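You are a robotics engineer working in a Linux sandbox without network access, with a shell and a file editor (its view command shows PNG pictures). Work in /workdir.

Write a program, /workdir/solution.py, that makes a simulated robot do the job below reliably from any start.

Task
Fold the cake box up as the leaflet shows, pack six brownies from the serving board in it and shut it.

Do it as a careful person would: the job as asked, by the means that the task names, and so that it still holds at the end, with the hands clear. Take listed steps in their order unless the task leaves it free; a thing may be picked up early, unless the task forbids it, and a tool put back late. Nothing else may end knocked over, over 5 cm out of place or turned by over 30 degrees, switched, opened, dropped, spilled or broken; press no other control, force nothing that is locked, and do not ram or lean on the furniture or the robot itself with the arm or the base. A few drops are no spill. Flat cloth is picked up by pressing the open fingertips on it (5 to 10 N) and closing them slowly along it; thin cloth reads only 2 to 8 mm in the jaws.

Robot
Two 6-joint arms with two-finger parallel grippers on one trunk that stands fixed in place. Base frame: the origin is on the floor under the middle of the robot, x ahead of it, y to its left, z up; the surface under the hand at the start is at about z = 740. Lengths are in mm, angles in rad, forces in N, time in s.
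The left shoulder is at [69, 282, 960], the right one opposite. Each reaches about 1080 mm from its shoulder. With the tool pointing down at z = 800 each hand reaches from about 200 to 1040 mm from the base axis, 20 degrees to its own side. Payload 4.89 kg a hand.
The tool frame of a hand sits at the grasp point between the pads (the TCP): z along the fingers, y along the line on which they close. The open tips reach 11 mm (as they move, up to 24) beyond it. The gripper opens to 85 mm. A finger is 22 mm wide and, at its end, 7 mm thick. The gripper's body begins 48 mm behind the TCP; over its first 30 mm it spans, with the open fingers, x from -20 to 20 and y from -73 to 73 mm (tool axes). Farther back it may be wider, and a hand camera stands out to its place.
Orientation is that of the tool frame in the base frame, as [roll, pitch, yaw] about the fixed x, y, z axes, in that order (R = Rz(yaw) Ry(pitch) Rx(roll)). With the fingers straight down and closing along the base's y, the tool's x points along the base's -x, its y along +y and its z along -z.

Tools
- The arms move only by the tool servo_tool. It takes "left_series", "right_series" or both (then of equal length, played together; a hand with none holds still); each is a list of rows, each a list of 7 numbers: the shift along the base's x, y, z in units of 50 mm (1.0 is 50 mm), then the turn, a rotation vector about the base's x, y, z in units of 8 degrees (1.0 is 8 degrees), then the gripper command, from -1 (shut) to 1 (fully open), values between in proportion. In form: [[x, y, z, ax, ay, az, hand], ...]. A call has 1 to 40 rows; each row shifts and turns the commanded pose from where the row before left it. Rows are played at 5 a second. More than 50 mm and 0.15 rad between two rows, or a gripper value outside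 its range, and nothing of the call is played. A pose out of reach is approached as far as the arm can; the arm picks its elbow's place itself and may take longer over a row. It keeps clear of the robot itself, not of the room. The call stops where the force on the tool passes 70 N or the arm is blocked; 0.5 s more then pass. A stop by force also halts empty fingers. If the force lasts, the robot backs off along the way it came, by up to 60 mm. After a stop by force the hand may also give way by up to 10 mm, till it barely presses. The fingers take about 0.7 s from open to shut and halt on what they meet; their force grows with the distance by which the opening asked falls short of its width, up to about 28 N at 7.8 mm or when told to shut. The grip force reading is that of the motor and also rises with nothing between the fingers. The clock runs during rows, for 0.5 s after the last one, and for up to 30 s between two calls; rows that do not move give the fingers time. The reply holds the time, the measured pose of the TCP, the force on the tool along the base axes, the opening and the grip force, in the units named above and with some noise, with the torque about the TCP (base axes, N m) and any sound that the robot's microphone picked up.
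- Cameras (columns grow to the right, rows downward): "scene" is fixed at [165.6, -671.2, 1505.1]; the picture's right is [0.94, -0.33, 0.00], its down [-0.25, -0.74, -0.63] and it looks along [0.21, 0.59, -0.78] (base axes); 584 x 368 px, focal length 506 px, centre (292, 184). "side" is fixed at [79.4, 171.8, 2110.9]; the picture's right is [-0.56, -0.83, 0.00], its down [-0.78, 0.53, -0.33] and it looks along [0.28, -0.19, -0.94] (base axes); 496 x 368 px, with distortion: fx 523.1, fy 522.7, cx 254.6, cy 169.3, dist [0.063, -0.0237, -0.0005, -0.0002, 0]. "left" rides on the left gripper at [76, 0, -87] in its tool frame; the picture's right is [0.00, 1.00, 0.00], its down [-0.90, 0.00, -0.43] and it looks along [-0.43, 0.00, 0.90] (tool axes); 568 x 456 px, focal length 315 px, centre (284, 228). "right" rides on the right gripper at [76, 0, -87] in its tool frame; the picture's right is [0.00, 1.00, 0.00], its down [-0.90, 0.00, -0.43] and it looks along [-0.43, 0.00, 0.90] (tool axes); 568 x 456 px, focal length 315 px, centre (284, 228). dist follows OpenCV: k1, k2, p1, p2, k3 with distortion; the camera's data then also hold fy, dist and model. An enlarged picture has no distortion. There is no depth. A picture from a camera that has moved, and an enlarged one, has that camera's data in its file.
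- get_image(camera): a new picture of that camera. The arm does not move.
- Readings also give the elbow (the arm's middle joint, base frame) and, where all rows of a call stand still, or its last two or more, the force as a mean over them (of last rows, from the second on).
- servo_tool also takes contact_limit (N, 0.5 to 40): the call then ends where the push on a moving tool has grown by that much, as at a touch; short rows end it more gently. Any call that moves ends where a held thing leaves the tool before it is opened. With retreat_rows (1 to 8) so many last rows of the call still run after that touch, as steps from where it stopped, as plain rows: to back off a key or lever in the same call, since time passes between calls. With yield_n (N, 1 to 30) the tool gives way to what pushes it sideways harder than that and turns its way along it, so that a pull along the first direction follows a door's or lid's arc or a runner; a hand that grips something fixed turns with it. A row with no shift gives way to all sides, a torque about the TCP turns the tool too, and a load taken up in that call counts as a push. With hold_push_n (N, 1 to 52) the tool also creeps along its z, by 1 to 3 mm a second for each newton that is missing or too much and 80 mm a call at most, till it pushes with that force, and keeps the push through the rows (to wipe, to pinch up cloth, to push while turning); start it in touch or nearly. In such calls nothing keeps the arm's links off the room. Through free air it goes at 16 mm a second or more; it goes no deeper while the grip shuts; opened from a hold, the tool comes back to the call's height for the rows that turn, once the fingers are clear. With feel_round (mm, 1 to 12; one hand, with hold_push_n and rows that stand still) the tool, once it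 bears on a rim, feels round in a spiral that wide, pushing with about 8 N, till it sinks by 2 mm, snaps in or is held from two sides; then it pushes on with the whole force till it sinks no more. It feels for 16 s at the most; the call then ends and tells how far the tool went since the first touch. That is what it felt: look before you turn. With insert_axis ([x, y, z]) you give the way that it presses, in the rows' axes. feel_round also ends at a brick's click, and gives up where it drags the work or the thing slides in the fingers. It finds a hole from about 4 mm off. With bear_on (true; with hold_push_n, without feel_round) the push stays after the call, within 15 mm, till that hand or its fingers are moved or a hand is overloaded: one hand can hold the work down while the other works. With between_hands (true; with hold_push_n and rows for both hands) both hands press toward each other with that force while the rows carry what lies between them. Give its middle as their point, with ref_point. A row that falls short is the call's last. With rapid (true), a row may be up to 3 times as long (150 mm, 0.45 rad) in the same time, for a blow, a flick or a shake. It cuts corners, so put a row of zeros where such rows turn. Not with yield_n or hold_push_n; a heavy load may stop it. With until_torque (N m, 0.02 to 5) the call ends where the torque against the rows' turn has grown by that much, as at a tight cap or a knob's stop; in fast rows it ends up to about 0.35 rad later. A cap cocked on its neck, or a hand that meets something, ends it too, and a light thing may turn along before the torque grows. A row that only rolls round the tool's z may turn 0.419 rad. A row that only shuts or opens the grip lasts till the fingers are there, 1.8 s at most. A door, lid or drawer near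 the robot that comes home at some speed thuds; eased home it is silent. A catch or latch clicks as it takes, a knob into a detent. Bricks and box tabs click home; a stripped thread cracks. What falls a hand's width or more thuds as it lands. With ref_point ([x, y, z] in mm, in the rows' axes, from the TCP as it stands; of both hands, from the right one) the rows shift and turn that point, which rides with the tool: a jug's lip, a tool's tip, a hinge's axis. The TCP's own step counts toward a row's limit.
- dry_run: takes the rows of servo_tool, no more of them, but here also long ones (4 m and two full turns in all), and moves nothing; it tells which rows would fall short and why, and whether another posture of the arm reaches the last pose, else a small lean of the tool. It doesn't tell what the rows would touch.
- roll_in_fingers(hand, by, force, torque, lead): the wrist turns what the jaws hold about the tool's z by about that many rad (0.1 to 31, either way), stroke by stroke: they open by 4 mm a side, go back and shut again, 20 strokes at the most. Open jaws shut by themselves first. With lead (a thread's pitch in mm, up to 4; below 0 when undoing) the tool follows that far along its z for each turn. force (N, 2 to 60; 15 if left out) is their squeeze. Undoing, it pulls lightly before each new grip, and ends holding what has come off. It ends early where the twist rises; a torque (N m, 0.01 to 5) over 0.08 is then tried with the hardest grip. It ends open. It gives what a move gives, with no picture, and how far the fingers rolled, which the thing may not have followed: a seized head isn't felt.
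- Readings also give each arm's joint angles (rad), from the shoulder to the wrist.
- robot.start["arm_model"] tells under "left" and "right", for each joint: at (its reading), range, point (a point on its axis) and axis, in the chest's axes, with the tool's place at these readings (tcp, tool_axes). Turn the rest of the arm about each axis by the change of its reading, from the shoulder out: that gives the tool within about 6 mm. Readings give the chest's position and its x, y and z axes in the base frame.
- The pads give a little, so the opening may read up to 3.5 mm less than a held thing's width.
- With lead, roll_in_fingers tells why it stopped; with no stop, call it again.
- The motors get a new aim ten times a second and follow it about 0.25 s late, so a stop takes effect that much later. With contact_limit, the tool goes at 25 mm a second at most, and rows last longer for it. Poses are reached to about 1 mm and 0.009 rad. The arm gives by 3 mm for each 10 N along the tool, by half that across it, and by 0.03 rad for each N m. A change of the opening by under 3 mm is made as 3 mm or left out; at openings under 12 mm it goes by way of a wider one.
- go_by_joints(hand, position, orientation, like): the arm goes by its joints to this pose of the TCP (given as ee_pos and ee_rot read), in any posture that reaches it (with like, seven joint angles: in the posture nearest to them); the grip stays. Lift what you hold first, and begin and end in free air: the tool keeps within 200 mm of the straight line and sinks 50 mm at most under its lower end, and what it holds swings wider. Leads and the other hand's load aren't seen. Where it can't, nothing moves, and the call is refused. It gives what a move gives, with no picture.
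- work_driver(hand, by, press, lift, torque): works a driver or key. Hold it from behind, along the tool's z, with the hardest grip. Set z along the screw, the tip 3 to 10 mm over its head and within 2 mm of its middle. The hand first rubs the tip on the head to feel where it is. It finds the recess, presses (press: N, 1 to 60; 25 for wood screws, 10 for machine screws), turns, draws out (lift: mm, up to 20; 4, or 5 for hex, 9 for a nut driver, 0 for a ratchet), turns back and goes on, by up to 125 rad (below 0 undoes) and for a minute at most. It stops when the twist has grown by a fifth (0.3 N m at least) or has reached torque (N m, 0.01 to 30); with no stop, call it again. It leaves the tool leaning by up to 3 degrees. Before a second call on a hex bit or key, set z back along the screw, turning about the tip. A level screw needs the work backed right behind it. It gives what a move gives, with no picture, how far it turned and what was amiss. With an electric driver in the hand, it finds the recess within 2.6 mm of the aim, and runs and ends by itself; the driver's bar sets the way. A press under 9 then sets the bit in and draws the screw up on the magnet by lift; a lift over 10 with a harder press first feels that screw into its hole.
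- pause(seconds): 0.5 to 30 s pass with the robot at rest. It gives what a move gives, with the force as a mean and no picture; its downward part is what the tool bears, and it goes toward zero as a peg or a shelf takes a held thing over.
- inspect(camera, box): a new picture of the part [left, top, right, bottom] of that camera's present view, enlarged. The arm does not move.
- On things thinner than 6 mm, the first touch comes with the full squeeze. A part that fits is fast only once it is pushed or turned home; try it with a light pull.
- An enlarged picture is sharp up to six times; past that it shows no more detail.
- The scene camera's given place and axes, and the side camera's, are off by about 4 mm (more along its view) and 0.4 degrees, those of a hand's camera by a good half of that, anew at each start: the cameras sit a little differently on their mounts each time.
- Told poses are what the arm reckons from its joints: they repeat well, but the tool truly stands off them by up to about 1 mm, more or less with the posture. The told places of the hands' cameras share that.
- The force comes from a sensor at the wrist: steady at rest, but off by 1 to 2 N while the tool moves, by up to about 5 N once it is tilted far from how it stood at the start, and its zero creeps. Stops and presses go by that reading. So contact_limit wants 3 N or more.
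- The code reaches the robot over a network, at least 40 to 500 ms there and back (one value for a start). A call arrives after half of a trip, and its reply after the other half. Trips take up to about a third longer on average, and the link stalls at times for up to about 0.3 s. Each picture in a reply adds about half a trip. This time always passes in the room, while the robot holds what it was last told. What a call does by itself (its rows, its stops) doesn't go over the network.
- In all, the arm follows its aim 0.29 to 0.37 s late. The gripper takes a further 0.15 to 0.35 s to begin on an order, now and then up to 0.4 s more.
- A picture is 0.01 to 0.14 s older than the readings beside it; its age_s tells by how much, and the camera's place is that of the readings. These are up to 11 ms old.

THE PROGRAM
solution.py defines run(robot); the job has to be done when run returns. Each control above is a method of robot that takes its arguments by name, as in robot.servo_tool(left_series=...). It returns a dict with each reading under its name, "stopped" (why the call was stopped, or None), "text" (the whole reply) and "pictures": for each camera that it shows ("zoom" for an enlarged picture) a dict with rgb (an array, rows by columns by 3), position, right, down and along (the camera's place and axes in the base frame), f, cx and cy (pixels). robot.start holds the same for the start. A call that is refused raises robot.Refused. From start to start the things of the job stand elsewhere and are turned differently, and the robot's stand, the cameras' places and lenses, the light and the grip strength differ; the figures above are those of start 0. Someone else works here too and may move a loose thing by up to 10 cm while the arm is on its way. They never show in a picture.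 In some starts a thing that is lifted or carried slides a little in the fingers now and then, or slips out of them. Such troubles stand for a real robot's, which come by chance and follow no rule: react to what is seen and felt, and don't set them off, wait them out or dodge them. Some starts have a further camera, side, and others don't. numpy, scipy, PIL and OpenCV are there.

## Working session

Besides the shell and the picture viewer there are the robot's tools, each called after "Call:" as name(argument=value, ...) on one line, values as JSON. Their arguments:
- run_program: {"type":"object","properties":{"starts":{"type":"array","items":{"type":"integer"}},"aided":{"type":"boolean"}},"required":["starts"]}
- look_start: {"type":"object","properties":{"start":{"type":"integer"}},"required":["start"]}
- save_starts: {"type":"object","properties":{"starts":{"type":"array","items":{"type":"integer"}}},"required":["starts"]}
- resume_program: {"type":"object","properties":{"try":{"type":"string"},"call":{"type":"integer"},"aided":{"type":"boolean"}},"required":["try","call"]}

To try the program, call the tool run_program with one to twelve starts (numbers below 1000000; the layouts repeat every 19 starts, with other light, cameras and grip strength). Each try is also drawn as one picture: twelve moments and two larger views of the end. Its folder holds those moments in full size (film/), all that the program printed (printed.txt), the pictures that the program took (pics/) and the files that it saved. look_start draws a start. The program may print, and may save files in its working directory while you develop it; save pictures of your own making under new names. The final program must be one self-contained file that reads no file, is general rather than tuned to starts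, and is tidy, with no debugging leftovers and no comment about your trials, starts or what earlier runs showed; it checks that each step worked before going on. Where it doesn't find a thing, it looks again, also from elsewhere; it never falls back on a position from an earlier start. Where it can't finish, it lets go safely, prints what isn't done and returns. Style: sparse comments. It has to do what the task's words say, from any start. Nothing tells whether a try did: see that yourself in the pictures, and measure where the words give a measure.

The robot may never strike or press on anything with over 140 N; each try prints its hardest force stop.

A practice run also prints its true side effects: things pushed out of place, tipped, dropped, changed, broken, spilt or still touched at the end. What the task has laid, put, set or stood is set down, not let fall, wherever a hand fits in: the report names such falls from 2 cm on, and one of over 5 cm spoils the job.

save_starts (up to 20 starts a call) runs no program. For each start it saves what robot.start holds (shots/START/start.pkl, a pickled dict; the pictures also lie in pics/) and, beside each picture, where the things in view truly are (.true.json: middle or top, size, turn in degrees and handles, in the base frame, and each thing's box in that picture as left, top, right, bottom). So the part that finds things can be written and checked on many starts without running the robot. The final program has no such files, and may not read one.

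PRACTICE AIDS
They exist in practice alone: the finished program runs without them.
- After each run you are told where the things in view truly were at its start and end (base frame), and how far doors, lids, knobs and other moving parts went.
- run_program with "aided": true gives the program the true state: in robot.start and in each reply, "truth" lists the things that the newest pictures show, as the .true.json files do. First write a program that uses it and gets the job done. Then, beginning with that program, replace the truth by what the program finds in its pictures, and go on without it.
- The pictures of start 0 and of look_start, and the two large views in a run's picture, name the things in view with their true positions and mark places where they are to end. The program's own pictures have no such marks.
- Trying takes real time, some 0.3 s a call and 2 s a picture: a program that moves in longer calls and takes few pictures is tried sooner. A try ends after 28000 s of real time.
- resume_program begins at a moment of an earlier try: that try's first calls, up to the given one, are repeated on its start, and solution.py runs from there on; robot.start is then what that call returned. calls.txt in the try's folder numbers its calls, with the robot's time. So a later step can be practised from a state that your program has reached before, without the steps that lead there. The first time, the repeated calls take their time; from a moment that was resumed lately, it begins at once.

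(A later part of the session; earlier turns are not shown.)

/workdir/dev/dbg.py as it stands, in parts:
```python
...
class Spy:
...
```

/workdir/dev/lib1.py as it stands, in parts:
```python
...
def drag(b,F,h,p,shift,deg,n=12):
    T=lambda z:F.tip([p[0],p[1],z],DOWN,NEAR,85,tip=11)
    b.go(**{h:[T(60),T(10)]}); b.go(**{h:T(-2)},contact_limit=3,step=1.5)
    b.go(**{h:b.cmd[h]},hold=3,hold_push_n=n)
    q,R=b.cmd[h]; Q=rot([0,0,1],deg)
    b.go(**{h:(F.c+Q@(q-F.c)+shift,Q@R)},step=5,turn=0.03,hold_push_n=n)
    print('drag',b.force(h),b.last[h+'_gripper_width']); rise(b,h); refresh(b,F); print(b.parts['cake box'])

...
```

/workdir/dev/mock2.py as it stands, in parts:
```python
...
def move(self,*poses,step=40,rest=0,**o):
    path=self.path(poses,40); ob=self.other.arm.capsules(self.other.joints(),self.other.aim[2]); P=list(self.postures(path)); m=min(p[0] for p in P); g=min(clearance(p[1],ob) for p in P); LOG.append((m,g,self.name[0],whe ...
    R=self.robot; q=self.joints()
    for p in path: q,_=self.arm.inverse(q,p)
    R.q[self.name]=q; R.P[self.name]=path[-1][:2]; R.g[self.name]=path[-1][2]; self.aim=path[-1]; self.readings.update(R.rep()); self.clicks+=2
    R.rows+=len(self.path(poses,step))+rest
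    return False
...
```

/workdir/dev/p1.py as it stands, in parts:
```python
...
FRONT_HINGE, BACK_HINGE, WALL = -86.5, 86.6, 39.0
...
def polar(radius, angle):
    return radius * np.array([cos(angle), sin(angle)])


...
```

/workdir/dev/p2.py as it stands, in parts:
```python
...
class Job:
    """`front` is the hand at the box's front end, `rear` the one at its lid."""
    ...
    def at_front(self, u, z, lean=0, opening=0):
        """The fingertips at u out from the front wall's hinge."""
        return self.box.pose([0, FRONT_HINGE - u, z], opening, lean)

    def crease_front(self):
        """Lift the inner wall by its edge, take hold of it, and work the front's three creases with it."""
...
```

```bash
cd /workdir; cat dev/dbg.py dev/mk.py dev/x_tr.py dev/x_roll.py
```

```text
# ---- harness
np.set_printoptions(precision=1,suppress=True,linewidth=220)
import builtins
LOGF=open('log.txt','w')
def print(*a):
    builtins.print(*a,file=LOGF,flush=True)
    if VERBOSE or str(a[0])[:4] in('FAIL','LAST'): builtins.print(*a)
VERBOSE=False
SH={'left':'L','right':'R','side':'s','front':'f','back':'b','ear':'e','wall':'w','top':'top','inner':'in','lid':'lid','wing':'wg','flap':'flap'}
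class Spy:
    def __init__(s,robot,n): s.r=robot; s.n=n; s.start=dict(robot.start); s.Refused=robot.Refused; s.T={}; s.now={}; s.br=[]; s.note(robot.start); s.maxf=0
    def note(s,r):
        t=r.get('truth')
        if t:
            s.now={o['name']:o for o in t}; s.T.update(s.now); s.br=[o for o in t if o['name']=='brownie']
        s.last=r; s.t=r.get('time',getattr(s,'t',0))
    def __getattr__(s,k):
        def f(**a):
            r=getattr(s.r,k)(**a); s.n+=1; s.note(r)
            if r.get('stopped') and 'as much as was asked' not in r['stopped']: print('  STOP',s.n,r['stopped'][:110])
            for h in re.findall(r'heard:.*',r.get('text','')): print('  ',s.n,h[:60])
            return r
        return f
    def angles(s): return ' '.join('%s=%.0f'%(''.join(SH[w] for w in k[9:].split()),v['now']) for k,v in sorted(s.now.items()) if 'now' in v and 'cake' in k and abs(v['now'])>.5)
    def err(s,F):
        b=s.T.get('cake box')
        if not b: return ''
        c=np.array([*b['centre'][:2],740.]); d=F.from_base(c)[:2]+[0,86.6*(cos(b['tilt'])-1)]
        return '%s %.1f'%(d,wrap(b['yaw']+90-F.heading))
def after(cls,name,fn):
    old=getattr(cls,name)
    def new(self,*a,**k):
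        r=old(self,*a,**k); fn(self,r,*a); return r
    setattr(cls,name,new)
after(Job,'locate',lambda j,r,h,e,y:print('  loc',j.robot.n,h.name[0],j.robot.err(j.box),'f%.0f'%firmness(e,find_edges(r,j.box,e,2)[0]),j.robot.angles()))
after(Job,'calibrate',lambda j,r,h,y:print('  cal',h.name[0],h.camera_error[:3],np.degrees(h.camera_error[3:])*10,j.robot.err(j.box)))
after(Job,'fold_panel',lambda j,r,*a:print('  panel',j.robot.n,r,j.robot.angles()))
after(Job,'fold_ear',lambda j,r,*a:print('  ear',j.robot.n,j.robot.angles()))
def fr(F): return (round(float(F.origin[0]),2),round(float(F.origin[1]),2),round(float(F.heading),2),int(F.side))
def state(j): return dict(box=fr(j.box),board=fr(j.board),headroom=j.headroom,err=[np.round(h.camera_error,5).tolist() for h in j.hands],aim=[[np.round(h.aim[0],2).tolist(),np.round(Rotation.from_matrix(h.aim[1]).as_rotvec(),5).tolist(),round(float(h.aim[2]),1)] for h in j.hands])
def run(robot):
    import traceback,json
    spy=Spy(robot,RESUME['call'] if RESUME else 0)
    if RESUME: spy.start.update(spy.pause(seconds=0.5)); spy.start['arm_model']=RESUME['arm']
    j=Job(spy)
    if RESUME:
        j.box,j.board,j.headroom=Frame(*RESUME['box']),Frame(*RESUME['board']),RESUME['headroom']
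        j.front,j.rear=j.hands if j.box.side>0 else j.hands[::-1]
        for h,e,a in zip(j.hands,RESUME['err'],RESUME['aim']): h.camera_error=np.array(e); h.aim=(np.array(a[0]),rotation(a[1]),a[2])
    S={}
    try:
        for k,(name,step) in enumerate(j.steps()):
            if FIRST<=k<=LAST:
                step(); print('LAST' if k==LAST else 'DONE',k,name,'call',spy.n,'t%.0f'%spy.t,spy.angles()); S[k+1]=dict(state(j),call=spy.n,arm=spy.start['arm_model'])
    except Exception as e:
        print('FAIL',repr(e),'call',spy.n,spy.angles(),[(f.name,f.lineno) for f in traceback.extract_tb(e.__traceback__) if f.name not in('new','run')])
    json.dump(S,open('state.json','w'))
"""mk.py last [run first] [extra.py]: build solution.py with harness"""
import sys,json,glob
a=sys.argv[1:]; extra=[x for x in a if x.endswith('.py')]; a=[x for x in a if x not in extra]
last=int(a[0]); R=None; first=0
if len(a)>1:
    d=glob.glob("/workdir/runs/%03d_start%s"%(int(a[1].split(":")[0]),(a[1].split(":")+["*"])[1]))[0]; first=int(a[2]); R=json.load(open(glob.glob(d+'/**/state.json',recursive=True)[0]))[a[2]]; print(d.split('/')[-1],'call',R['call'])
src=''.join(open('/workdir/dev/'+f).read() for f in ['p1.py','p2.py','dbg.py']+extra)+'\nFIRST,LAST,RESUME=%r,%r,%r\n'%(first,last,R)
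compile(src,'s','exec'); open('/workdir/solution.py','w').write(src)

def _tr(h,r,*a):
    import sys
    f=sys._getframe(2)
    if f.f_code.co_name in TRACE:
        j=f.f_locals['self']; q=j.box.from_base(h.tip()); F=h.read('contact_force')@j.box.axes
        print('   ',h.robot.n,h.name[0],q,'w%.0f g%.0f'%(h.read('gripper_width'),h.read('grasp_force')),np.round(F),h.robot.angles())
after(Hand,'move',_tr)
TRACE=['roll_front','crease_front']
```

```bash
cd /workdir; for s in 0 8 9; do echo == $s; wc -l runs/059_start$s/log.txt; done; sed 's/[LR]be=[0-9]* //g' runs/059_start0/log.txt | cut -c1-130 | head -120
```

```text
== 0
97 runs/059_start0/log.txt
== 8
84 runs/059_start8/log.txt
== 9
82 runs/059_start9/log.txt
  loc 5 r [ 2.9 -4.6] 0.5 f42 
  cal r [ 1.6 -1.1  4.8] [ 3.4 -1.5 -1.3] [ 0.1 -0.5] -0.1
  loc 12 l [-0.2 -1.6] 0.1 f83 
  cal l [-1.2 -0.9 -1.8] [0.3 1.1 0.7] [-1.7 -1.6] 0.2
DONE 0 finding the things call 16 t31 
  loc 23 l [-1.5 -0.9] 0.0 f47 Lbe=1
  panel 38 True Rbe=-14 Rfe=-14 Rs=86
  loc 40 l [-1.4 -0.8] -0.3 f51 Rbe=-14 Rs=86
  loc 44 l [-1.  -0.7] -0.2 f98 Rbe=-14 Rfe=-14 Rs=86
  loc 52 l [-1.6 -1.6] -0.1 f109 Rbe=-14 Rfe=-14 Rs=86
  loc 59 l [-1.3 -1.6] -0.1 f82 Rbe=-14 Rfe=-14 Rs=86
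  panel 74 True Lbe=-25 Lfe=-25 Ls=88 Rbe=-14 Rfe=-14 Rs=86
  loc 76 l [-1.4 -0.6] 0.2 f46 Lbe=-25 Ls=88 Rbe=-14 Rfe=-14 Rs=86
DONE 1 the sides call 77 t204 Lbe=-25 Ls=88 Rbe=-14 Rfe=-14 Rs=86
  loc 84 r [ 1.1 -0.5] 0.0 f52 Lfe=-25 Ls=88 Rfe=-14 Rs=86
  ear 87 Lfe=-25 Ls=83 Rfe=-14 Rs=86
  ear 90 Lfe=-25 Ls=83 Rfe=-14 Rs=81
  loc 98 l [-1.4 -0.7] 0.3 f15 Ls=83 Rs=81
  ear 101 Ls=83 Rfe=84 Rs=80
  ear 106 Lfe=81 Ls=83 Rs=86
DONE 2 the ears call 108 t297 Lfe=81 Ls=89 Rs=86
  loc 110 l [-1.7 -0.4] 0.1 f27 Lfe=81 Ls=89 Rfe=84 Rs=86
    114 l [  -0.2 -187.3    1.3] w0 g23 [ 1.  1. -0.] fw=1 inw=9 Ls=89 Rs=86 wtop=4
    115 l [  -0.4 -124.3   28.1] w0 g18 [ 1. -5.  2.] fw=9 inw=107 Lfe=81 Rfe=84 wtop=22
    116 l [  -0.2 -187.2   70.9] w0 g23 [ 1.  1. -0.] fw=1 inw=54 Ls=89 Rs=86 wtop=9
    117 l [  -0.6 -136.    11.5] w65 g0 [1. 1. 0.] fw=1 inw=54 Lfe=81 Rfe=84 wtop=9
    118 l [  -0.6 -131.    11.9] w3 g24 [-0. -9.  2.] fw=3 inw=75 Lfe=81 Rfe=84 wtop=13
    119 l [  -0.9 -129.     7. ] w3 g22 [ 8. 16. 26.] inw=115 Lfe=81 Rfe=84 wtop=2
    120 l [  -0.7 -102.3   48.6] w3 g22 [ 3. -4.  4.] fw=64 inw=45 Lfe=85 Rfe=85 wtop=9
    121 l [  -0.9 -117.6   39.1] w3 g23 [ 3. -4.  3.] fw=42 inw=54 Lfe=81 Rfe=84 wtop=9
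    122 l [  -0.7 -116.3   38.7] w50 g0 [1. 0. 1.] fw=30 inw=56 Lfe=81 Rfe=84 wtop=9
    123 l [  -0.4 -111.7  100.7] w64 g0 [ 1.  0. -0.] fw=30 inw=56 Ls=85 Rs=85 wtop=9
    124 l [  -0.5 -137.    84.6] w84 g0 [-1.  1. -2.] fw=30 inw=56 Ls=85 Rs=85 wtop=9
    125 l [ -0.6 -58.4  59.4] w85 g4 [-1. -6. -4.] fw=91 inw=56 Lfe=90 Rfe=90 wtop=9
    126 l [ -0.5 -71.5  46.5] w48 g2 [-1. -5. -2.] fw=91 inw=56 Lfe=90 Rfe=91 wtop=9
  STOP 127 stopped in row 5 (left hand): the held thing left the tool; the commanded pose is now the measured one
    128 l [ -0.7 -71.5  37.3] w38 g3 [-3. -6.  3.] fw=91 inw=78 Lfe=91 Rfe=91 wtop=11
    129 l [ -0.5 -71.1  30.2] w35 g3 [-3. -6.  1.] fw=91 inw=95 Lfe=91 Rfe=91 wtop=14
    130 l [ -0.5 -72.7  24.9] w30 g4 [-1. -6.  4.] fw=91 inw=110 Lfe=93 Rfe=93 wtop=16
    131 l [ -0.4 -75.2  21. ] w25 g6 [-0. -1.  8.] fw=91 inw=119 Lfe=91 Rfe=91 wtop=25
    132 l [ -0.4 -77.3  20.4] w20 g10 [ 1. -0.  6.] fw=90 inw=125 Lfe=90 Rfe=90 wtop=25
    133 l [ -0.4 -79.3  20.8] w16 g15 [-0.  4.  4.] fw=90 inw=125 Lfe=90 Rfe=90 wtop=34
    134 l [ -0.6 -82.1  19.4] w11 g17 [-0.  8.  0.] fw=91 inw=124 Lfe=90 Rfe=90 wtop=49
    135 l [  0.2 -82.2  18.4] w30 g1 [-0.  3.  0.] fw=88 inw=116 Lfe=89 Rfe=89 wtop=36
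    136 l [  0.2 -82.4  69.5] w30 g0 [ 1. -0.  0.] fw=52 inw=73 Lfe=84 Rfe=84 wtop=26
    137 l [ -0.3 -81.2  68.8] w0 g23 [ 0.  0. -1.] fw=52 inw=73 Lfe=84 Rfe=84 wtop=26
    138 l [  0.1 -80.9  43.9] w0 g22 [0. 1. 2.] fw=50 inw=94 Lfe=86 Rfe=85 wtop=30
    139 l [ -0.3 -81.5  89.6] w0 g22 [ 1.  1. -1.] fw=50 inw=73 Ls=88 Rs=86 wtop=26
    140 l [  -0.3 -137.    83.6] w84 g0 [-0.  0. -1.] fw=50 inw=73 Ls=88 Rs=86 wtop=26
    141 l [  0.1 -58.4  57.4] w85 g4 [-1. -5. -7.] fw=91 inw=73 Lfe=90 Rfe=91 wtop=25
    142 l [ -0.2 -71.5  44.6] w48 g2 [-2. -6. -3.] fw=91 inw=73 Lfe=93 Rfe=92 wtop=25
    143 l [ -0.5 -70.7  35.5] w39 g2 [-0. -4.  0.] fw=91 inw=73 Lfe=90 Rfe=91 wtop=25
    144 l [ -0.4 -71.8  29.7] w34 g3 [ 2. -6.  4.] fw=91 inw=83 Lfe=90 Rfe=91 wtop=28
    145 l [ -0.7 -73.2  24.1] w28 g3 [ 1. -6.  5.] fw=91 inw=97 Lfe=91 Rfe=92 wtop=34
    146 l [ -0.5 -74.9  19.1] w24 g3 [-0. -2.  3.] fw=90 inw=109 Lfe=90 Rfe=92 wtop=38
    147 l [ -0.3 -80.5  17.7] w19 g5 [ 2. -0.  2.] fw=90 inw=120 Lfe=90 Rfe=90 wtop=43
    148 l [ -0.5 -85.   17.6] w16 g14 [0. 6. 1.] fw=91 inw=123 Lfe=90 Rfe=90 wtop=53
    149 l [ -0.2 -88.4  16.8] w9 g23 [-1. 25. -5.] bw=1 fw=91 inw=121 Lfe=90 Rfe=90 wtop=58
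    150 l [  0.1 -83.1  18.8] w32 g1 [0. 3. 1.] fw=87 inw=103 Lfe=89 Rfe=89 wtop=44
    151 l [  0.3 -83.5  69. ] w31 g0 [ 1.  0. -0.] bw=1 fw=52 inw=73 Lfe=85 Rfe=84 wtop=32
    152 l [ -0.3 -82.   69.4] w0 g21 [ 1.  0. -0.] bw=1 fw=52 inw=73 Lfe=85 Rfe=84 wtop=32
    153 l [  0.1 -81.5  43. ] w0 g21 [0. 1. 1.] bw=1 fw=52 inw=89 Lfe=86 Rfe=86 wtop=35
    154 l [  0.4 -82.   90.1] w0 g22 [ 0.  0. -0.] bw=1 fw=52 inw=73 Ls=88 Rs=86 wtop=32
    155 l [  -0.4 -137.2   83.8] w84 g0 [-1. -0. -1.] bw=1 fw=52 inw=73 Ls=88 Rs=86 wtop=32
    156 l [  0.1 -60.3  57.6] w86 g3 [-2. -9. -9.] bw=1 fw=91 inw=73 Lfe=91 Rfe=92 wtop=32
    157 l [ -0.1 -72.1  45. ] w48 g3 [ 0. -6. -3.] fw=91 inw=73 Lfe=90 Rfe=92 wtop=32
    158 l [ -0.3 -71.1  36.4] w39 g2 [-0. -6.  2.] fw=91 inw=73 Lfe=91 Rfe=92 wtop=32
    159 l [ -0.7 -71.8  30.4] w34 g3 [-0. -7.  3.] fw=91 inw=76 Lfe=92 Rfe=92 wtop=33
  STOP 160 stopped in row 4 (left hand): the held thing left the tool; the commanded pose is now the measured one
    161 l [ -0.2 -74.1  23. ] w29 g3 [-1. -5.  3.] fw=89 inw=94 Lfe=89 Rfe=89 wtop=40
  STOP 162 stopped in row 7 (left hand): the held thing left the tool; the commanded pose is now the measured one
    163 l [  0.  -76.2  18.8] w24 g2 [ 1. -1.  0.] fw=89 inw=104 Lfe=89 Rfe=90 wtop=44
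    164 l [ -0.2 -81.3  18. ] w18 g4 [2. 1. 1.] fw=90 inw=117 Lfe=90 Rfe=90 wtop=47
    165 l [ -0.2 -85.9  17.8] w15 g12 [3. 6. 1.] fw=91 inw=122 Lfe=90 Rfe=90 wtop=56
    166 l [  0.2 -89.1  17.6] w9 g24 [ 0. 27. -5.] bw=1 fw=91 inw=121 Lfe=90 Rfe=90 wtop=58
    167 l [ -0.  -84.4  19.8] w31 g1 [1. 3. 1.] fw=87 inw=103 Lfe=89 Rfe=89 wtop=45
    168 l [ -0.1 -84.3  69.7] w31 g0 [0. 0. 0.] fw=52 inw=73 Lfe=85 Rfe=84 wtop=33
    169 l [ -0.3 -83.2  69.7] w0 g23 [ 0.  0. -0.] fw=52 inw=73 Lfe=85 Rfe=84 wtop=33
    170 l [  0.  -82.2  42.8] w0 g22 [0. 2. 3.] fw=52 inw=89 Lfe=86 Rfe=86 wtop=35
    171 l [ -0.5 -81.4  89.4] w0 g23 [-0.  0. -0.] fw=52 inw=73 Ls=88 Rs=86 wtop=33
    172 l [  -0.2 -137.1   83.6] w84 g0 [-1.  0. -1.] fw=52 inw=73 Ls=88 Rs=86 wtop=33
    173 l [ -0.4 -59.7  57.1] w85 g4 [ -1. -11.  -8.] bw=1 fw=91 inw=73 Lfe=91 Rfe=92 wtop=33
    174 l [ -0.5 -72.1  44.8] w48 g3 [-0. -6. -3.] fw=91 inw=73 Lfe=94 Rfe=93 wtop=33
    175 l [ -0.8 -71.6  35.8] w39 g2 [-1. -6.  0.] fw=91 inw=73 Lfe=91 Rfe=92 wtop=33
    176 l [ -0.6 -72.   30.1] w35 g3 [ 0. -5.  4.] fw=91 inw=75 Lfe=90 Rfe=92 wtop=33
  STOP 177 stopped in row 4 (left hand): the held thing left the tool; the commanded pose is now the measured one
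    178 l [ -0.8 -73.4  23.6] w30 g4 [-3. -6.  1.] fw=91 inw=91 Lfe=90 Rfe=92 wtop=38
    179 l [ -0.5 -75.8  19.3] w24 g4 [-3. -5. -0.] fw=91 inw=103 Lfe=90 Rfe=92 wtop=43
    180 l [ -0.4 -80.6  18.3] w19 g7 [-1. -1.  1.] fw=91 inw=114 Lfe=90 Rfe=91 wtop=47
    181 l [ -0.2 -85.9  18.4] w15 g12 [1. 3. 0.] fw=91 inw=121 Lfe=90 Rfe=90 wtop=57
    182 l [  0.5 -88.4  18. ] w9 g19 [-1. 25. -6.] bw=1 fw=91 inw=121 Lfe=90 Rfe=90 wtop=58
    183 l [ -0.1 -82.5  19.6] w31 g2 [0. 4. 1.] fw=86 inw=103 Lfe=89 Rfe=89 wtop=42
    184 l [  0.3 -83.5  70.5] w30 g0 [ 1.  1. -0.] fw=52 inw=73 Lfe=85 Rfe=84 wtop=33
    185 l [ -0.5 -81.9  69.5] w0 g21 [0. 0. 0.] fw=52 inw=73 Lfe=85 Rfe=84 wtop=33
    186 l [  0.1 -80.8  42.8] w0 g21 [-0.  2.  3.] fw=53 inw=89 Lfe=86 Rfe=86 wtop=36
    187 l [  0.7 -82.5  89.6] w0 g21 [ 0.  1. -0.] fw=52 inw=73 Ls=89 Rs=86 wtop=33
FAIL Stuck('the tabs did not click into their slots') call 187 fw=52 inw=73 Ls=89 Rs=86 wtop=33 [('roll_front', 803)]
```

```bash
cd /workdir; for s in 8 9; do echo == $s; sed 's/[LR][bf]e=[0-9]* //g' runs/059_start$s/log.txt | cut -c1-130 | sed -n '20,90p'; done; echo; sed 's/[LR][bf]e=[0-9]* //g' runs/058_start8/log.txt | cut -c1-110
```

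```text
== 8
  ear 106 Ls=80 Rs=88
DONE 2 the ears call 108 t309 Ls=85 Rs=88
  loc 110 l [-0.3  1. ] -0.4 f34 Ls=85 Rs=88
    114 l [  -0.3 -187.4    1.5] w0 g21 [-0. -0.  0.] fw=1 inw=-2 Ls=85 Rs=88 wtop=13
    115 l [  -0.2 -125.3   28.3] w0 g16 [-0. -5.  1.] fw=12 inw=9 wtop=102
    116 l [   0.4 -186.9   71.1] w0 g21 [-0. -0. -0.] fw=1 inw=1 Ls=85 Rs=88 wtop=51
    117 l [   0.1 -135.4   11.3] w64 g0 [ 0. -0.  0.] fw=1 inw=1 wtop=51
    118 l [  -0.1 -125.4   11.5] w3 g20 [-2.  1.  0.] fw=4 inw=7 wtop=79
    119 l [  -0.3 -130.5    6.1] w3 g21 [ 6. 16. 17.] inw=76 wtop=42
    120 l [  -0.1 -100.2   48.5] w3 g20 [ 2. -2. -7.] bw=2 fw=66 inw=21 wtop=30
    121 l [   0.2 -114.    38.9] w3 g21 [-1.  3. -6.] bw=1 fw=48 inw=27 wtop=30
    122 l [  -0.2 -115.1   39.1] w50 g0 [ 0. -0. -0.] bw=1 fw=32 inw=30 wtop=39
    123 l [   0.1 -110.9  101.4] w64 g0 [-0. -0.  0.] bw=1 fw=32 inw=30 Ls=82 Rs=85 wtop=39
    124 l [   0.5 -136.4   85.4] w84 g0 [-1. -0.  1.] bw=1 fw=32 inw=30 Ls=82 Rs=85 wtop=39
    125 l [  0.1 -58.6  59.8] w85 g4 [-2. -6. -1.] bw=1 fw=90 inw=30 wtop=39
    126 l [ -0.1 -71.8  46.7] w47 g1 [-0. -4.  3.] fw=91 inw=30 wtop=40
    127 l [ -0.5 -71.3  38.1] w38 g1 [-1. -4.  3.] fw=91 inw=35 wtop=47
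    128 l [ -0.3 -71.4  31.5] w35 g2 [-0. -4.  4.] fw=91 inw=49 wtop=53
    129 l [ -0.4 -73.1  27.3] w29 g4 [ 0. -3.  7.] fw=91 inw=70 wtop=53
    130 l [ -0.8 -76.5  21.7] w24 g3 [-1. -1.  3.] fw=90 inw=82 wtop=65
    131 l [ -0.6 -78.1  20. ] w19 g4 [-2. -2.  2.] fw=91 inw=78 wtop=78
    132 l [ -0.4 -80.5  20.3] w15 g12 [-0. -3.  2.] fw=89 inw=85 wtop=80
    133 l [ -0.5 -81.9  20.7] w13 g23 [-2.  7.  2.] fw=89 inw=96 wtop=74
    134 l [ -0.5 -81.6  19.5] w31 g0 [-1.  2.  1.] fw=87 inw=79 wtop=71
    135 l [ -0.4 -82.   70.5] w30 g0 [ 0. -0.  0.] fw=52 inw=56 wtop=51
    136 l [ -0.3 -80.9  70.7] w0 g19 [-0. -1.  0.] fw=52 inw=56 wtop=51
    137 l [ -1.2 -80.7  45.9] w0 g19 [0. 1. 3.] fw=51 inw=66 wtop=52
    138 l [  1.1 -81.8  89.3] w0 g19 [-0. -0. -0.] fw=51 inw=56 Ls=85 Rs=87 wtop=51
    139 l [   0.9 -137.1   83.8] w84 g0 [-2. -0.  1.] fw=51 inw=56 Ls=85 Rs=87 wtop=51
    140 l [  0.1 -58.6  58. ] w85 g3 [-3. -5. -1.] fw=90 inw=55 wtop=50
    141 l [  0.  -72.1  44.9] w48 g2 [-1. -4.  2.] fw=90 inw=55 wtop=50
    142 l [ -0.4 -71.5  35.9] w39 g1 [-1. -4.  3.] fw=90 inw=55 wtop=49
    143 l [  0.1 -72.   29.9] w34 g2 [-2. -4.  4.] fw=90 inw=56 wtop=51
  STOP 144 stopped in row 5 (left hand): the held thing left the tool; the commanded pose is now the measured one
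    144 l [ -0.5 -74.2  24.4] w28 g2 [-0. -3.  2.] fw=89 inw=73 wtop=58
    145 l [ -0.5 -75.2  20.4] w24 g3 [-0. -5.  1.] fw=90 inw=80 wtop=66
    146 l [ -0.2 -80.7  19.4] w19 g4 [-2. -1.  3.] fw=91 inw=93 wtop=70
    147 l [ -0.3 -85.7  20.5] w14 g9 [1. 3. 3.] fw=90 inw=109 wtop=71
    148 l [  0.3 -86.4  18.6] w10 g26 [-2. 21.  0.] fw=90 inw=110 wtop=70
    149 l [  2.  -81.5  19.4] w30 g0 [-0. -0.  0.] fw=89 inw=102 wtop=77
    150 l [  1.8 -81.4  70. ] w30 g0 [ 1.  0. -0.] fw=89 inw=102 wtop=77
    151 l [  1.9 -79.9  70.6] w0 g20 [ 0. -0.  0.] fw=89 inw=102 wtop=77
   152 heard: click, click
    152 l [  0.4 -80.2  43. ] w0 g21 [-0. -1.  2.] fw=89 inw=98 wtop=81
    153 l [  1.4 -81.4  88.9] w0 g21 [ 0. -0. -0.] fw=89 inw=98 Ls=88 Rs=88 wtop=81
DONE 3 the front wall call 154 t443 fw=89 inw=98 Rs=88 wtop=81
  loc 157 r [-0.7 -2. ] -0.6 f52 Ls=88 Rbe=81
DONE 4 the back wall call 170 t491 fw=89 inw=98 wtop=81
  loc 177 r [-1.4 -0.7] -0.6 f42 bw=35 Rlidwg=1 Rs=88
  panel 186 True bw=35 Llidwg=94 Rlidwg=1 Rs=88
  panel 195 True bw=35 Llidwg=94 Rlidwg=93 Rs=88
  panel 204 True bw=35 Llidwg=93 lidflap=46 Rlidwg=93 Rs=88
DONE 5 the lid's wings and flap call 207 t600 bw=32 Llidwg=93 Ls=88 lid=-1 Rlidwg=93 Rs=88
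  loc 209 l [-0.2  1. ] -0.2 f30 fw=89 inw=98 Ls=88 Rs=88 wtop=81
  loc 225 l [-0.   1.2] -0.2 f29 fw=89 inw=98 Ls=88 Rs=88 wtop=81
  loc 238 r [-0.3  0.2] -0.4 f28 fw=89 inw=98 Ls=88 Rs=88 wtop=81
  STOP 246 stopped in row 1 (right hand): the held thing left the tool; the commanded pose is now the measured one
  loc 252 r [-0.3  0.3] -0.4 f27 fw=89 inw=98 Ls=88 Rs=88 wtop=81
  loc 265 r [-0.1  0.4] -0.4 f32 fw=89 inw=98 Ls=88 Rs=88 wtop=81
  loc 278 r [-0.2  0.4] -0.4 f30 fw=89 inw=98 Ls=88 Rs=88 wtop=81
  STOP 285 stopped in row 6 (right hand): the held thing left the tool; the commanded pose is now the measured one
  loc 291 r [-0.5  0.3] -0.4 f28 fw=89 inw=98 Ls=88 Rs=88 wtop=81
  loc 307 r [-0.3  0.3] -0.4 f30 fw=89 inw=98 Ls=88 Rs=88 wtop=81
DONE 6 packing call 307 t794 fw=89 inw=98 Ls=88 Rs=88 wtop=81
LAST 7 shutting call 333 t878 
== 9
  ear 106 Ls=80 Rs=88
DONE 2 the ears call 108 t300 Ls=85 Rs=88
  loc 110 l [0.6 0.4] -0.3 f34 Ls=85 Rs=88
    114 l [   0.3 -187.8    1.5] w0 g15 [-1.  0. -1.] fw=1 inw=-1 Ls=85 Rs=88 wtop=12
    115 l [  -0.5 -125.3   27.9] w0 g11 [-1. -6.  1.] fw=12 inw=9 wtop=105
    116 l [  -0.3 -187.2   70.5] w0 g16 [ 0.  0. -1.] fw=1 inw=1 Ls=85 Rs=88 wtop=52
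    117 l [   0.1 -135.7   11. ] w64 g0 [ 0. -0. -0.] fw=1 inw=1 wtop=52
    118 l [  -0.5 -126.1   11.4] w3 g16 [ 2.  1. -1.] fw=4 inw=7 wtop=79
    119 l [  -1.1 -130.1    6.6] w3 g16 [ 6. 16. 19.] inw=67 wtop=50
    120 l [  -0.7 -101.1   48.1] w3 g16 [ 1.  0. -6.] bw=2 fw=66 inw=19 wtop=32
    121 l [  -0.5 -114.6   38.8] w3 g16 [-1.  4. -6.] bw=1 fw=47 inw=26 wtop=31
    122 l [  -0.6 -116.3   38.4] w50 g0 [0. 0. 0.] bw=1 fw=32 inw=26 wtop=40
    123 l [  -0.7 -110.6  101.1] w64 g0 [-0.  0. -0.] bw=1 fw=32 inw=26 Ls=83 Rs=85 wtop=40
    124 l [  -0. -137.   85.] w84 g0 [ 1. -3. -0.] bw=1 fw=32 inw=26 Ls=83 Rs=85 wtop=40
    125 l [ -0.7 -59.7  59.5] w85 g3 [-0. -9. -4.] bw=1 fw=88 inw=26 wtop=40
    126 l [ -1.2 -71.8  47. ] w48 g2 [ 1. -8. -2.] fw=91 inw=26 wtop=40
    127 l [ -1.2 -71.2  37.7] w39 g2 [ 0. -7. -1.] fw=91 inw=32 wtop=50
    128 l [ -1.1 -71.8  32.5] w34 g2 [-0. -8.  4.] fw=91 inw=42 wtop=58
    129 l [ -1.4 -72.9  28.1] w30 g4 [ 1. -5.  6.] fw=91 inw=63 wtop=57
    130 l [ -1.8 -76.1  21.5] w25 g4 [ 1. -2.  4.] fw=91 inw=80 wtop=66
    131 l [ -1.5 -78.4  20.8] w19 g3 [-1. -2.  2.] fw=91 inw=74 wtop=81
    132 l [ -1.4 -80.5  20.9] w16 g10 [ 1. -1.  3.] fw=89 inw=78 wtop=84
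    133 l [ -1.4 -81.5  20.8] w15 g20 [-0.  5.  4.] fw=88 inw=84 wtop=81
    134 l [ -1.6 -81.5  18.9] w31 g1 [1. 3. 0.] fw=87 inw=75 wtop=75
    135 l [ -1.3 -82.6  70.5] w30 g0 [-0. -0. -1.] fw=52 inw=48 wtop=53
    136 l [ -1.4 -80.9  70.1] w0 g17 [ 0. -0. -0.] fw=52 inw=48 wtop=53
    137 l [ -1.1 -80.4  45.4] w0 g17 [ 1. -0.  3.] fw=52 inw=60 wtop=58
    138 l [  0.  -82.5  90. ] w0 g17 [-0.  0. -1.] fw=52 inw=48 Ls=85 Rs=88 wtop=53
    139 l [  -0.1 -137.8   83.5] w84 g0 [ 0. -3. -1.] fw=52 inw=48 Ls=85 Rs=88 wtop=53
    140 l [ -0.5 -59.5  58.5] w85 g3 [-0. -8. -3.] fw=89 inw=48 wtop=52
    141 l [ -0.3 -72.1  45.9] w48 g2 [-2. -7. -1.] fw=91 inw=48 wtop=52
    142 l [ -0.6 -71.4  36.2] w39 g1 [-1. -7.  1.] fw=91 inw=48 wtop=51
    143 l [ -0.5 -72.4  30.2] w34 g2 [ 1. -6.  2.] fw=90 inw=51 wtop=56
    144 l [ -0.2 -74.   24.7] w28 g3 [ 0. -7.  3.] fw=91 inw=66 wtop=63
    145 l [ -0.8 -76.   20.1] w25 g2 [ 1. -3.  1.] fw=90 inw=70 wtop=76
    146 l [ -0.7 -80.6  19.1] w20 g5 [-1.  2.  4.] fw=90 inw=81 wtop=81
    147 l [ -0.5 -84.4  20.9] w18 g13 [-0.  8.  6.] fw=89 inw=96 wtop=74
    148 l [ -1.2 -86.3  19.5] w10 g21 [-1. 22. -0.] fw=90 inw=107 wtop=73
    149 l [ -0.3 -83.3  19. ] w30 g0 [-0. -0. -0.] fw=89 inw=99 wtop=80
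    150 l [ -0.5 -83.8  69.6] w30 g0 [ 0. -0. -1.] fw=89 inw=99 wtop=80
    151 l [ -0.4 -81.9  69.3] w0 g16 [ 0. -1. -1.] fw=89 inw=99 wtop=80
   152 heard: click, click
    152 l [ -1.3 -82.3  43.3] w0 g17 [-1. -1.  2.] fw=89 inw=98 wtop=81
    153 l [  1.5 -81.6  89.3] w0 g17 [-0. -0. -1.] fw=89 inw=98 Ls=88 Rs=88 wtop=81
DONE 3 the front wall call 154 t428 fw=89 inw=98 Ls=88 Rs=88 wtop=81
  loc 157 r [-0.  -0.1] -0.0 f52 Ls=88 Rbe=80
DONE 4 the back wall call 170 t475 fw=89 inw=98 wtop=81
  loc 177 r [-1.   0.7] -0.0 f42 bw=35 Rlidwg=1 Rs=88
  panel 186 True bw=35 Llidwg=93 Rlidwg=1
  panel 195 True bw=34 Llidwg=93 Rlidwg=93 Rs=88
  panel 204 True bw=34 Llidwg=93 lidflap=47 Rlidwg=93 Rs=88
DONE 5 the lid's wings and flap call 207 t582 bw=32 Llidwg=93 Ls=88 lid=-1 Rlidwg=93 Rs=88
  loc 209 l [0.4 0.5] -0.6 f31 fw=89 inw=98 Ls=88 Rs=88 wtop=81
  loc 225 r [-0.2  1.4] -0.6 f31 fw=89 inw=98 Ls=88 Rs=88 wtop=81
  loc 238 l [0.6 0.6] -0.6 f31 fw=89 inw=98 Ls=88 Rs=88 wtop=81
  STOP 245 stopped in row 6 (left hand): the held thing left the tool; the commanded pose is now the measured one
  loc 251 l [0.4 0.5] -0.6 f32 fw=89 inw=98 Ls=88 Rs=88 wtop=81
  STOP 259 stopped in row 14 (left hand): the held thing left the tool; the commanded pose is now the measured one
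  loc 265 l [0.5 0.7] -0.6 f30 fw=89 inw=98 Ls=88 Rs=88 wtop=81
  loc 278 l [0.5 0.7] -0.6 f29 fw=89 inw=98 Ls=88 Rs=88 wtop=81
  loc 291 r [0.  1.2] -0.5 f31 fw=89 inw=98 Ls=88 Rs=88 wtop=81
DONE 6 packing call 291 t742 fw=89 inw=98 Ls=88 Rs=88 wtop=81
LAST 7 shutting call 317 t823 

  loc 111 l [0.  1.2] -0.3 f34 Ls=85 Rs=88
    115 l [   0.7 -187.3    1.3] w0 g21 [-0. -0. -0.] fw=1 inw=-1 Ls=85 Rs=88 wtop=12
    116 l [   0.3 -127.1   28.2] w0 g16 [ 1. -5.  0.] fw=10 inw=9 wtop=98
    117 l [  -0.1 -187.6   70.4] w0 g21 [ 0. -0. -0.] fw=1 inw=1 Ls=85 Rs=88 wtop=48
    118 l [   1.  -135.9   10.4] w64 g0 [ 0. -0.  0.] fw=1 inw=1 wtop=48
    119 l [   0.3 -125.7   11. ] w3 g21 [-1.  3.  1.] fw=4 inw=9 wtop=77
    120 l [  -0.4 -130.1    6.5] w3 g21 [ 8. 17. 18.] inw=73 wtop=44
    121 l [   0.2 -100.9   48.2] w3 g21 [ 2. -2. -7.] bw=2 fw=65 inw=21 wtop=30
    122 l [   0.1 -114.2   38.1] w3 g21 [ 0.  4. -6.] bw=1 fw=47 inw=28 wtop=29
    123 l [   0.2 -115.7   39. ] w50 g0 [ 1. -0. -0.] bw=1 fw=32 inw=29 wtop=37
    124 l [   0.5 -110.4  100.2] w65 g0 [-0. -0. -0.] bw=1 fw=32 inw=29 Ls=83 Rs=85 wtop=37
    125 l [   0.4 -135.7   85.1] w85 g0 [-1. -0.  1.] bw=1 fw=32 inw=29 Ls=83 Rs=85 wtop=37
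    126 l [ -0.2 -58.3  58.8] w85 g2 [-1. -7. -1.] bw=1 fw=91 inw=29 wtop=37
    127 l [ -0.4 -71.5  45.8] w48 g2 [-1. -5.  1.] fw=91 inw=29 wtop=37
    128 l [ -0.7 -70.8  37.8] w39 g1 [-3. -5.  3.] fw=91 inw=35 wtop=46
    129 l [ -0.8 -71.   31.4] w36 g1 [-1. -4.  5.] fw=91 inw=48 wtop=54
    130 l [ -0.7 -73.   24. ] w31 g2 [-0. -4.  5.] fw=89 inw=60 wtop=65
    131 l [ -0.9 -76.7  20.3] w23 g4 [-2. -3.  1.] fw=88 inw=68 wtop=78
    132 l [ -0.7 -79.6  19.9] w16 g5 [-2. -2.  0.] fw=88 inw=78 wtop=83
    133 l [ -0.3 -81.2  20.7] w19 g10 [1. 1. 5.] fw=89 inw=79 wtop=84
    134 l [ -0.5 -81.6  22.4] w20 g16 [2. 5. 8.] fw=90 inw=83 wtop=80
    135 l [ -0.7 -84.3  24.4] w20 g14 [ 5.  8. 11.] fw=88 inw=93 wtop=76
    136 l [ -0.6 -85.9  24.4] w16 g13 [ 5.  9. 11.] fw=90 inw=109 wtop=71
    137 l [ -0.4 -79.5  15.5] w33 g2 [ 1. -4.  2.] fw=91 inw=100 wtop=79
    138 l [ -0.3 -78.9  98.4] w32 g0 [ 1. -0. -1.] fw=89 inw=99 Ls=88 Rs=88 wtop=79
FAIL Stuck('the tabs did not click into their slots') call 138 fw=89 inw=99 Ls=88 Rs=88 wtop=79 [('roll_front'
```

```bash
cd /workdir/dev
cat > x_exp.py <<'E'

def roll_front(self):
    hand = self.front

    def jaws(inner, outer):
        return self.box.jaws(*((FRONT_HINGE - u, z) for u, z in (inner, outer)))

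    def wide(outer, slant=130, opening=84):
        return jaws(outer + polar(opening, slant), outer)

    def rocked(lean, opening, depth=26):
        outer = (0, 41) + polar(depth, lean - 90)
        return jaws(outer - polar(opening, lean), outer)

    self.crease_front()
    hand.clicks = 0
    hand.move(wide((85, 60), 145), rest=3)
    hand.move(wide((45, 12)), wide((22, 18)), wide((-2, 34)), step=5)
    hand.move(wide((-2, 34), 130, 30), step=3, rest=2)
    hand.move(wide((-2, 34), 130, 16), step=3, rest=2)
    for z in (30, 26, 22, 18):
        if hand.move(wide((-2, z), 130, 16), step=1, rest=2): break
    hand.move(wide((-2, 27), 130, 16), wide((-2, 27), 130, 40), step=3, rest=2)
    for inner, outer in (((-32, 47), 24), ((-31, 37), 21), ((-28, 27), 19)):
        hand.move(jaws(inner, (-1.5, outer)), step=3, rest=3)
    for lean, opening in ((8, 28), (16, 24), (16, 18), (16, 12), (16, 0), (22, 0), (28, 0)):
        hand.move(rocked(lean, opening), step=1, rest=3)
    hand.move(rocked(28, 24), self.at_front(-3.5, 19, 0, 30), step=1, rest=3)
    hand.move(self.at_front(-3.5, 70, 0, 30), step=15)
    hand.move(self.at_front(-5, 70), rest=4)
    hand.move(self.at_front(-5, 30), step=3, contact_limit=20)
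    hand.move(self.at_front(-5, 90), step=15)
Job.roll_front=roll_front
TRACE=['roll_front']
VERBOSE=True
_a=Spy.angles
Spy.angles=lambda s:re.sub(r'[LR](be|fe|s)=-?[0-9]* ?','',_a(s))
E
python mk.py 3 59:0 3 x_tr.py x_exp.py
```

```text
059_start0 call 108
```

Call:
resume_program(try="059_start0", call=108, aided=true)

```text
start 0: the program ran to its end; ended at 420 s after 47 calls; force stops 0; side effects: brownie box is still touched; picture: runs/060_start0/film.png
truly, at the start (base frame, mm): cake box middle [374.0, -56.0, 742.0], turned 175.0 degrees; brownie middle [551.0, 113.0, 759.0], turned -96.0 degrees; cake box inside top [373.0, -57.0, 743.0], turned 175.0 degrees; brownie middle [552.0, 40.0, 759.0], turned -91.0 degrees; brownie middle [551.0, 185.0, 759.0], turned -89.0 degrees; brownie middle [545.0, -175.0, 759.0], turned -90.0 degrees; brownie middle [544.0, -31.0, 759.0], turned -87.0 degrees; brownie middle [544.0, -103.0, 759.0], turned -94.0 degrees; fir tree middle [649.0, 438.0, 790.0], turned -90.0 degrees; fence panel middle [605.0, 438.0, 766.0], turned -90.0 degrees; snowman head middle [553.0, 413.0, 767.0], turned -90.0 degrees; snowman body middle [553.0, 463.0, 766.0], turned -90.0 degrees; fir tree middle [649.0, 532.0, 790.0], turned -90.0 degrees; candy stick middle [553.0, 511.0, 776.0], turned -90.0 degrees; leaflet middle [737.0, -6.0, 873.0], turned -89.0 degrees; slotted rack middle [565.0, 485.0, 750.0], turned -90.0 degrees
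truly, at the end (base frame, mm): cake box middle [355.0, 61.0, 741.0], turned 180.0 degrees; brownie middle [551.0, 113.0, 759.0], turned -96.0 degrees; cake box inside top [355.0, 59.0, 743.0], turned 180.0 degrees; brownie middle [552.0, 40.0, 759.0], turned -91.0 degrees; brownie middle [551.0, 185.0, 759.0], turned -89.0 degrees; brownie middle [545.0, -175.0, 759.0], turned -90.0 degrees; brownie middle [544.0, -31.0, 759.0], turned -87.0 degrees; brownie middle [544.0, -103.0, 759.0], turned -94.0 degrees; cake box back wall middle [354.0, -45.0, 741.0], turned to 0.5 degrees (shut 90.0, open 0.0); cake box right back ear middle [295.0, -25.0, 761.0], turned to 81.8 degrees (shut 90.0, open 0.0); cake box left back ear middle [414.0, -25.0, 761.0], turned to 81.8 degrees (shut 90.0, open 0.0); cake box wall top middle [355.0, 145.0, 781.0], turned to 83.8 degrees (shut 90.0, open 0.0); cake box inner wall middle [355.0, 141.0, 762.0], turned to 95.1 degrees (shut 90.0, open 0.0); cake box front wall middle [355.0, 148.0, 761.0], turned to 89.3 degrees (shut 90.0, open 0.0); cake box right side middle [273.0, 61.0, 761.0], turned to 88.5 degrees (shut 90.0, open 0.0); cake box left side middle [437.0, 61.0, 761.0], turned to 88.6 degrees (shut 90.0, open 0.0)
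truly, parts that move: cake box left back ear turns from 90 (shut) to 0 (open) degrees: 0 at the start, -49.6 to 158 on the way, 81.8 at the end; cake box left lid wing turns from 90 (shut) to 0 (open) degrees: 0 at the start, 0 to 0 on the way, 0 at the end; cake box left side turns from 90 (shut) to 0 (open) degrees: -0 at the start, -0 to 152.2 on the way, 88.6 at the end; cake box inner wall turns from 90 (shut) to 0 (open) degrees: 0 at the start, 0 to 115.3 on the way, 95.1 at the end; cake box lid flap turns from 90 (shut) to 0 (open) degrees: -0 at the start, -0 to -0 on the way, -0 at the end; cake box lid turns from 90 (shut) to 0 (open) degrees: 0.1 at the start, -0.4 to 0.2 on the way, -0.4 at the end; cake box back wall turns from 90 (shut) to 0 (open) degrees: -0.1 at the start, -0.5 to 1.5 on the way, 0.5 at the end; cake box right back ear turns from 90 (shut) to 0 (open) degrees: 0 at the start, -30.9 to 158.3 on the way, 81.8 at the end
36 wtop=40
    130 l [ -0.7 -79.   38.8] w18 g7 [-0. -6. 17.] fw=95 inw=31 wtop=46
  STOP 131 stopped in row 4 (left hand): the held thing left the tool; the commanded pose is now the measured one
  STOP 132 stopped in row 4 (left hand): the held thing left the tool; the commanded pose is now the measured one
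    132 l [ -1.2 -79.6  38.1] w18 g6 [ 1. -4.  3.] fw=94 inw=30 wtop=51
  STOP 133 stopped in row 9 (left hand): the held thing left the tool; the commanded pose is now the measured one
  STOP 134 stopped in row 4 (left hand): the held thing left the tool; the commanded pose is now the measured one
  STOP 135 stopped in row 3 (left hand): the held thing left the tool; the commanded pose is now the measured one
  STOP 136 stopped in row 3 (left hand): the held thing left the tool; the commanded pose is now the measured one
  STOP 137 stopped in row 3 (left hand): the held thing left the tool; the commanded pose is now the measured one
  STOP 138 stopped in row 3 (left hand): the held thing left the tool; the commanded pose is now the measured one
    138 l [ -2.5 -81.7  36.8] w17 g3 [-1. -3.  4.] fw=91 inw=23 wtop=69
    139 l [ -0.  -72.7  39. ] w42 g4 [-2. -6. -7.] fw=91 inw=26 wtop=49
    140 l [ -0.2 -70.8  34.1] w39 g3 [-1. -6.  1.] fw=91 inw=34 wtop=54
    141 l [ -0.4 -71.8  28.2] w34 g2 [ 1. -5.  4.] fw=91 inw=46 wtop=63
    142 l [ -0.5 -72.5  22.3] w30 g4 [-0. -6.  5.] fw=91 inw=61 wtop=68
  STOP 143 stopped in row 7 (left hand): the held thing left the tool; the commanded pose is now the measured one
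    144 l [ -0.1 -76.   14.2] w29 g2 [-1. -0.  3.] fw=91 inw=63 wtop=87
    145 l [  0.1 -79.8  14.3] w27 g9 [1. 3. 4.] fw=90 inw=71 wtop=87
    146 l [ -0.1 -83.   15.2] w22 g10 [-0.  5.  3.] fw=90 inw=95 wtop=73
    147 l [ -0.1 -86.   15.6] w16 g10 [2. 5. 3.] fw=90 inw=110 wtop=70
    148 l [  0.8 -87.4  14.4] w9 g28 [ 0. 21. -6.] fw=90 inw=115 wtop=65
    149 l [  0.5 -88.9  14.2] w9 g28 [  0.  27. -10.] fw=90 inw=115 wtop=65
    150 l [  0.7 -89.9  14.9] w9 g28 [ -2.  30. -12.] bw=1 fw=90 inw=115 wtop=64
    151 l [ -0.2 -81.6  18.6] w29 g0 [0. 1. 0.] fw=90 inw=105 wtop=73
    152 l [  0.2 -81.8  69.7] w30 g0 [ 0.  1. -1.] fw=90 inw=105 wtop=73
    153 l [ -0.  -80.7  69.8] w0 g20 [ 0. -0. -0.] fw=90 inw=105 wtop=73
   154 heard: click, click
    154 l [  0.1 -80.3  42.8] w0 g20 [-1.  0.  2.] fw=89 inw=95 wtop=84
    155 l [ -0.2 -82.2  89.2] w0 g20 [ 0.  1. -0.] fw=89 inw=95 wtop=84
LAST 3 the front wall call 155 t420 fw=89 inw=95 wtop=84
```

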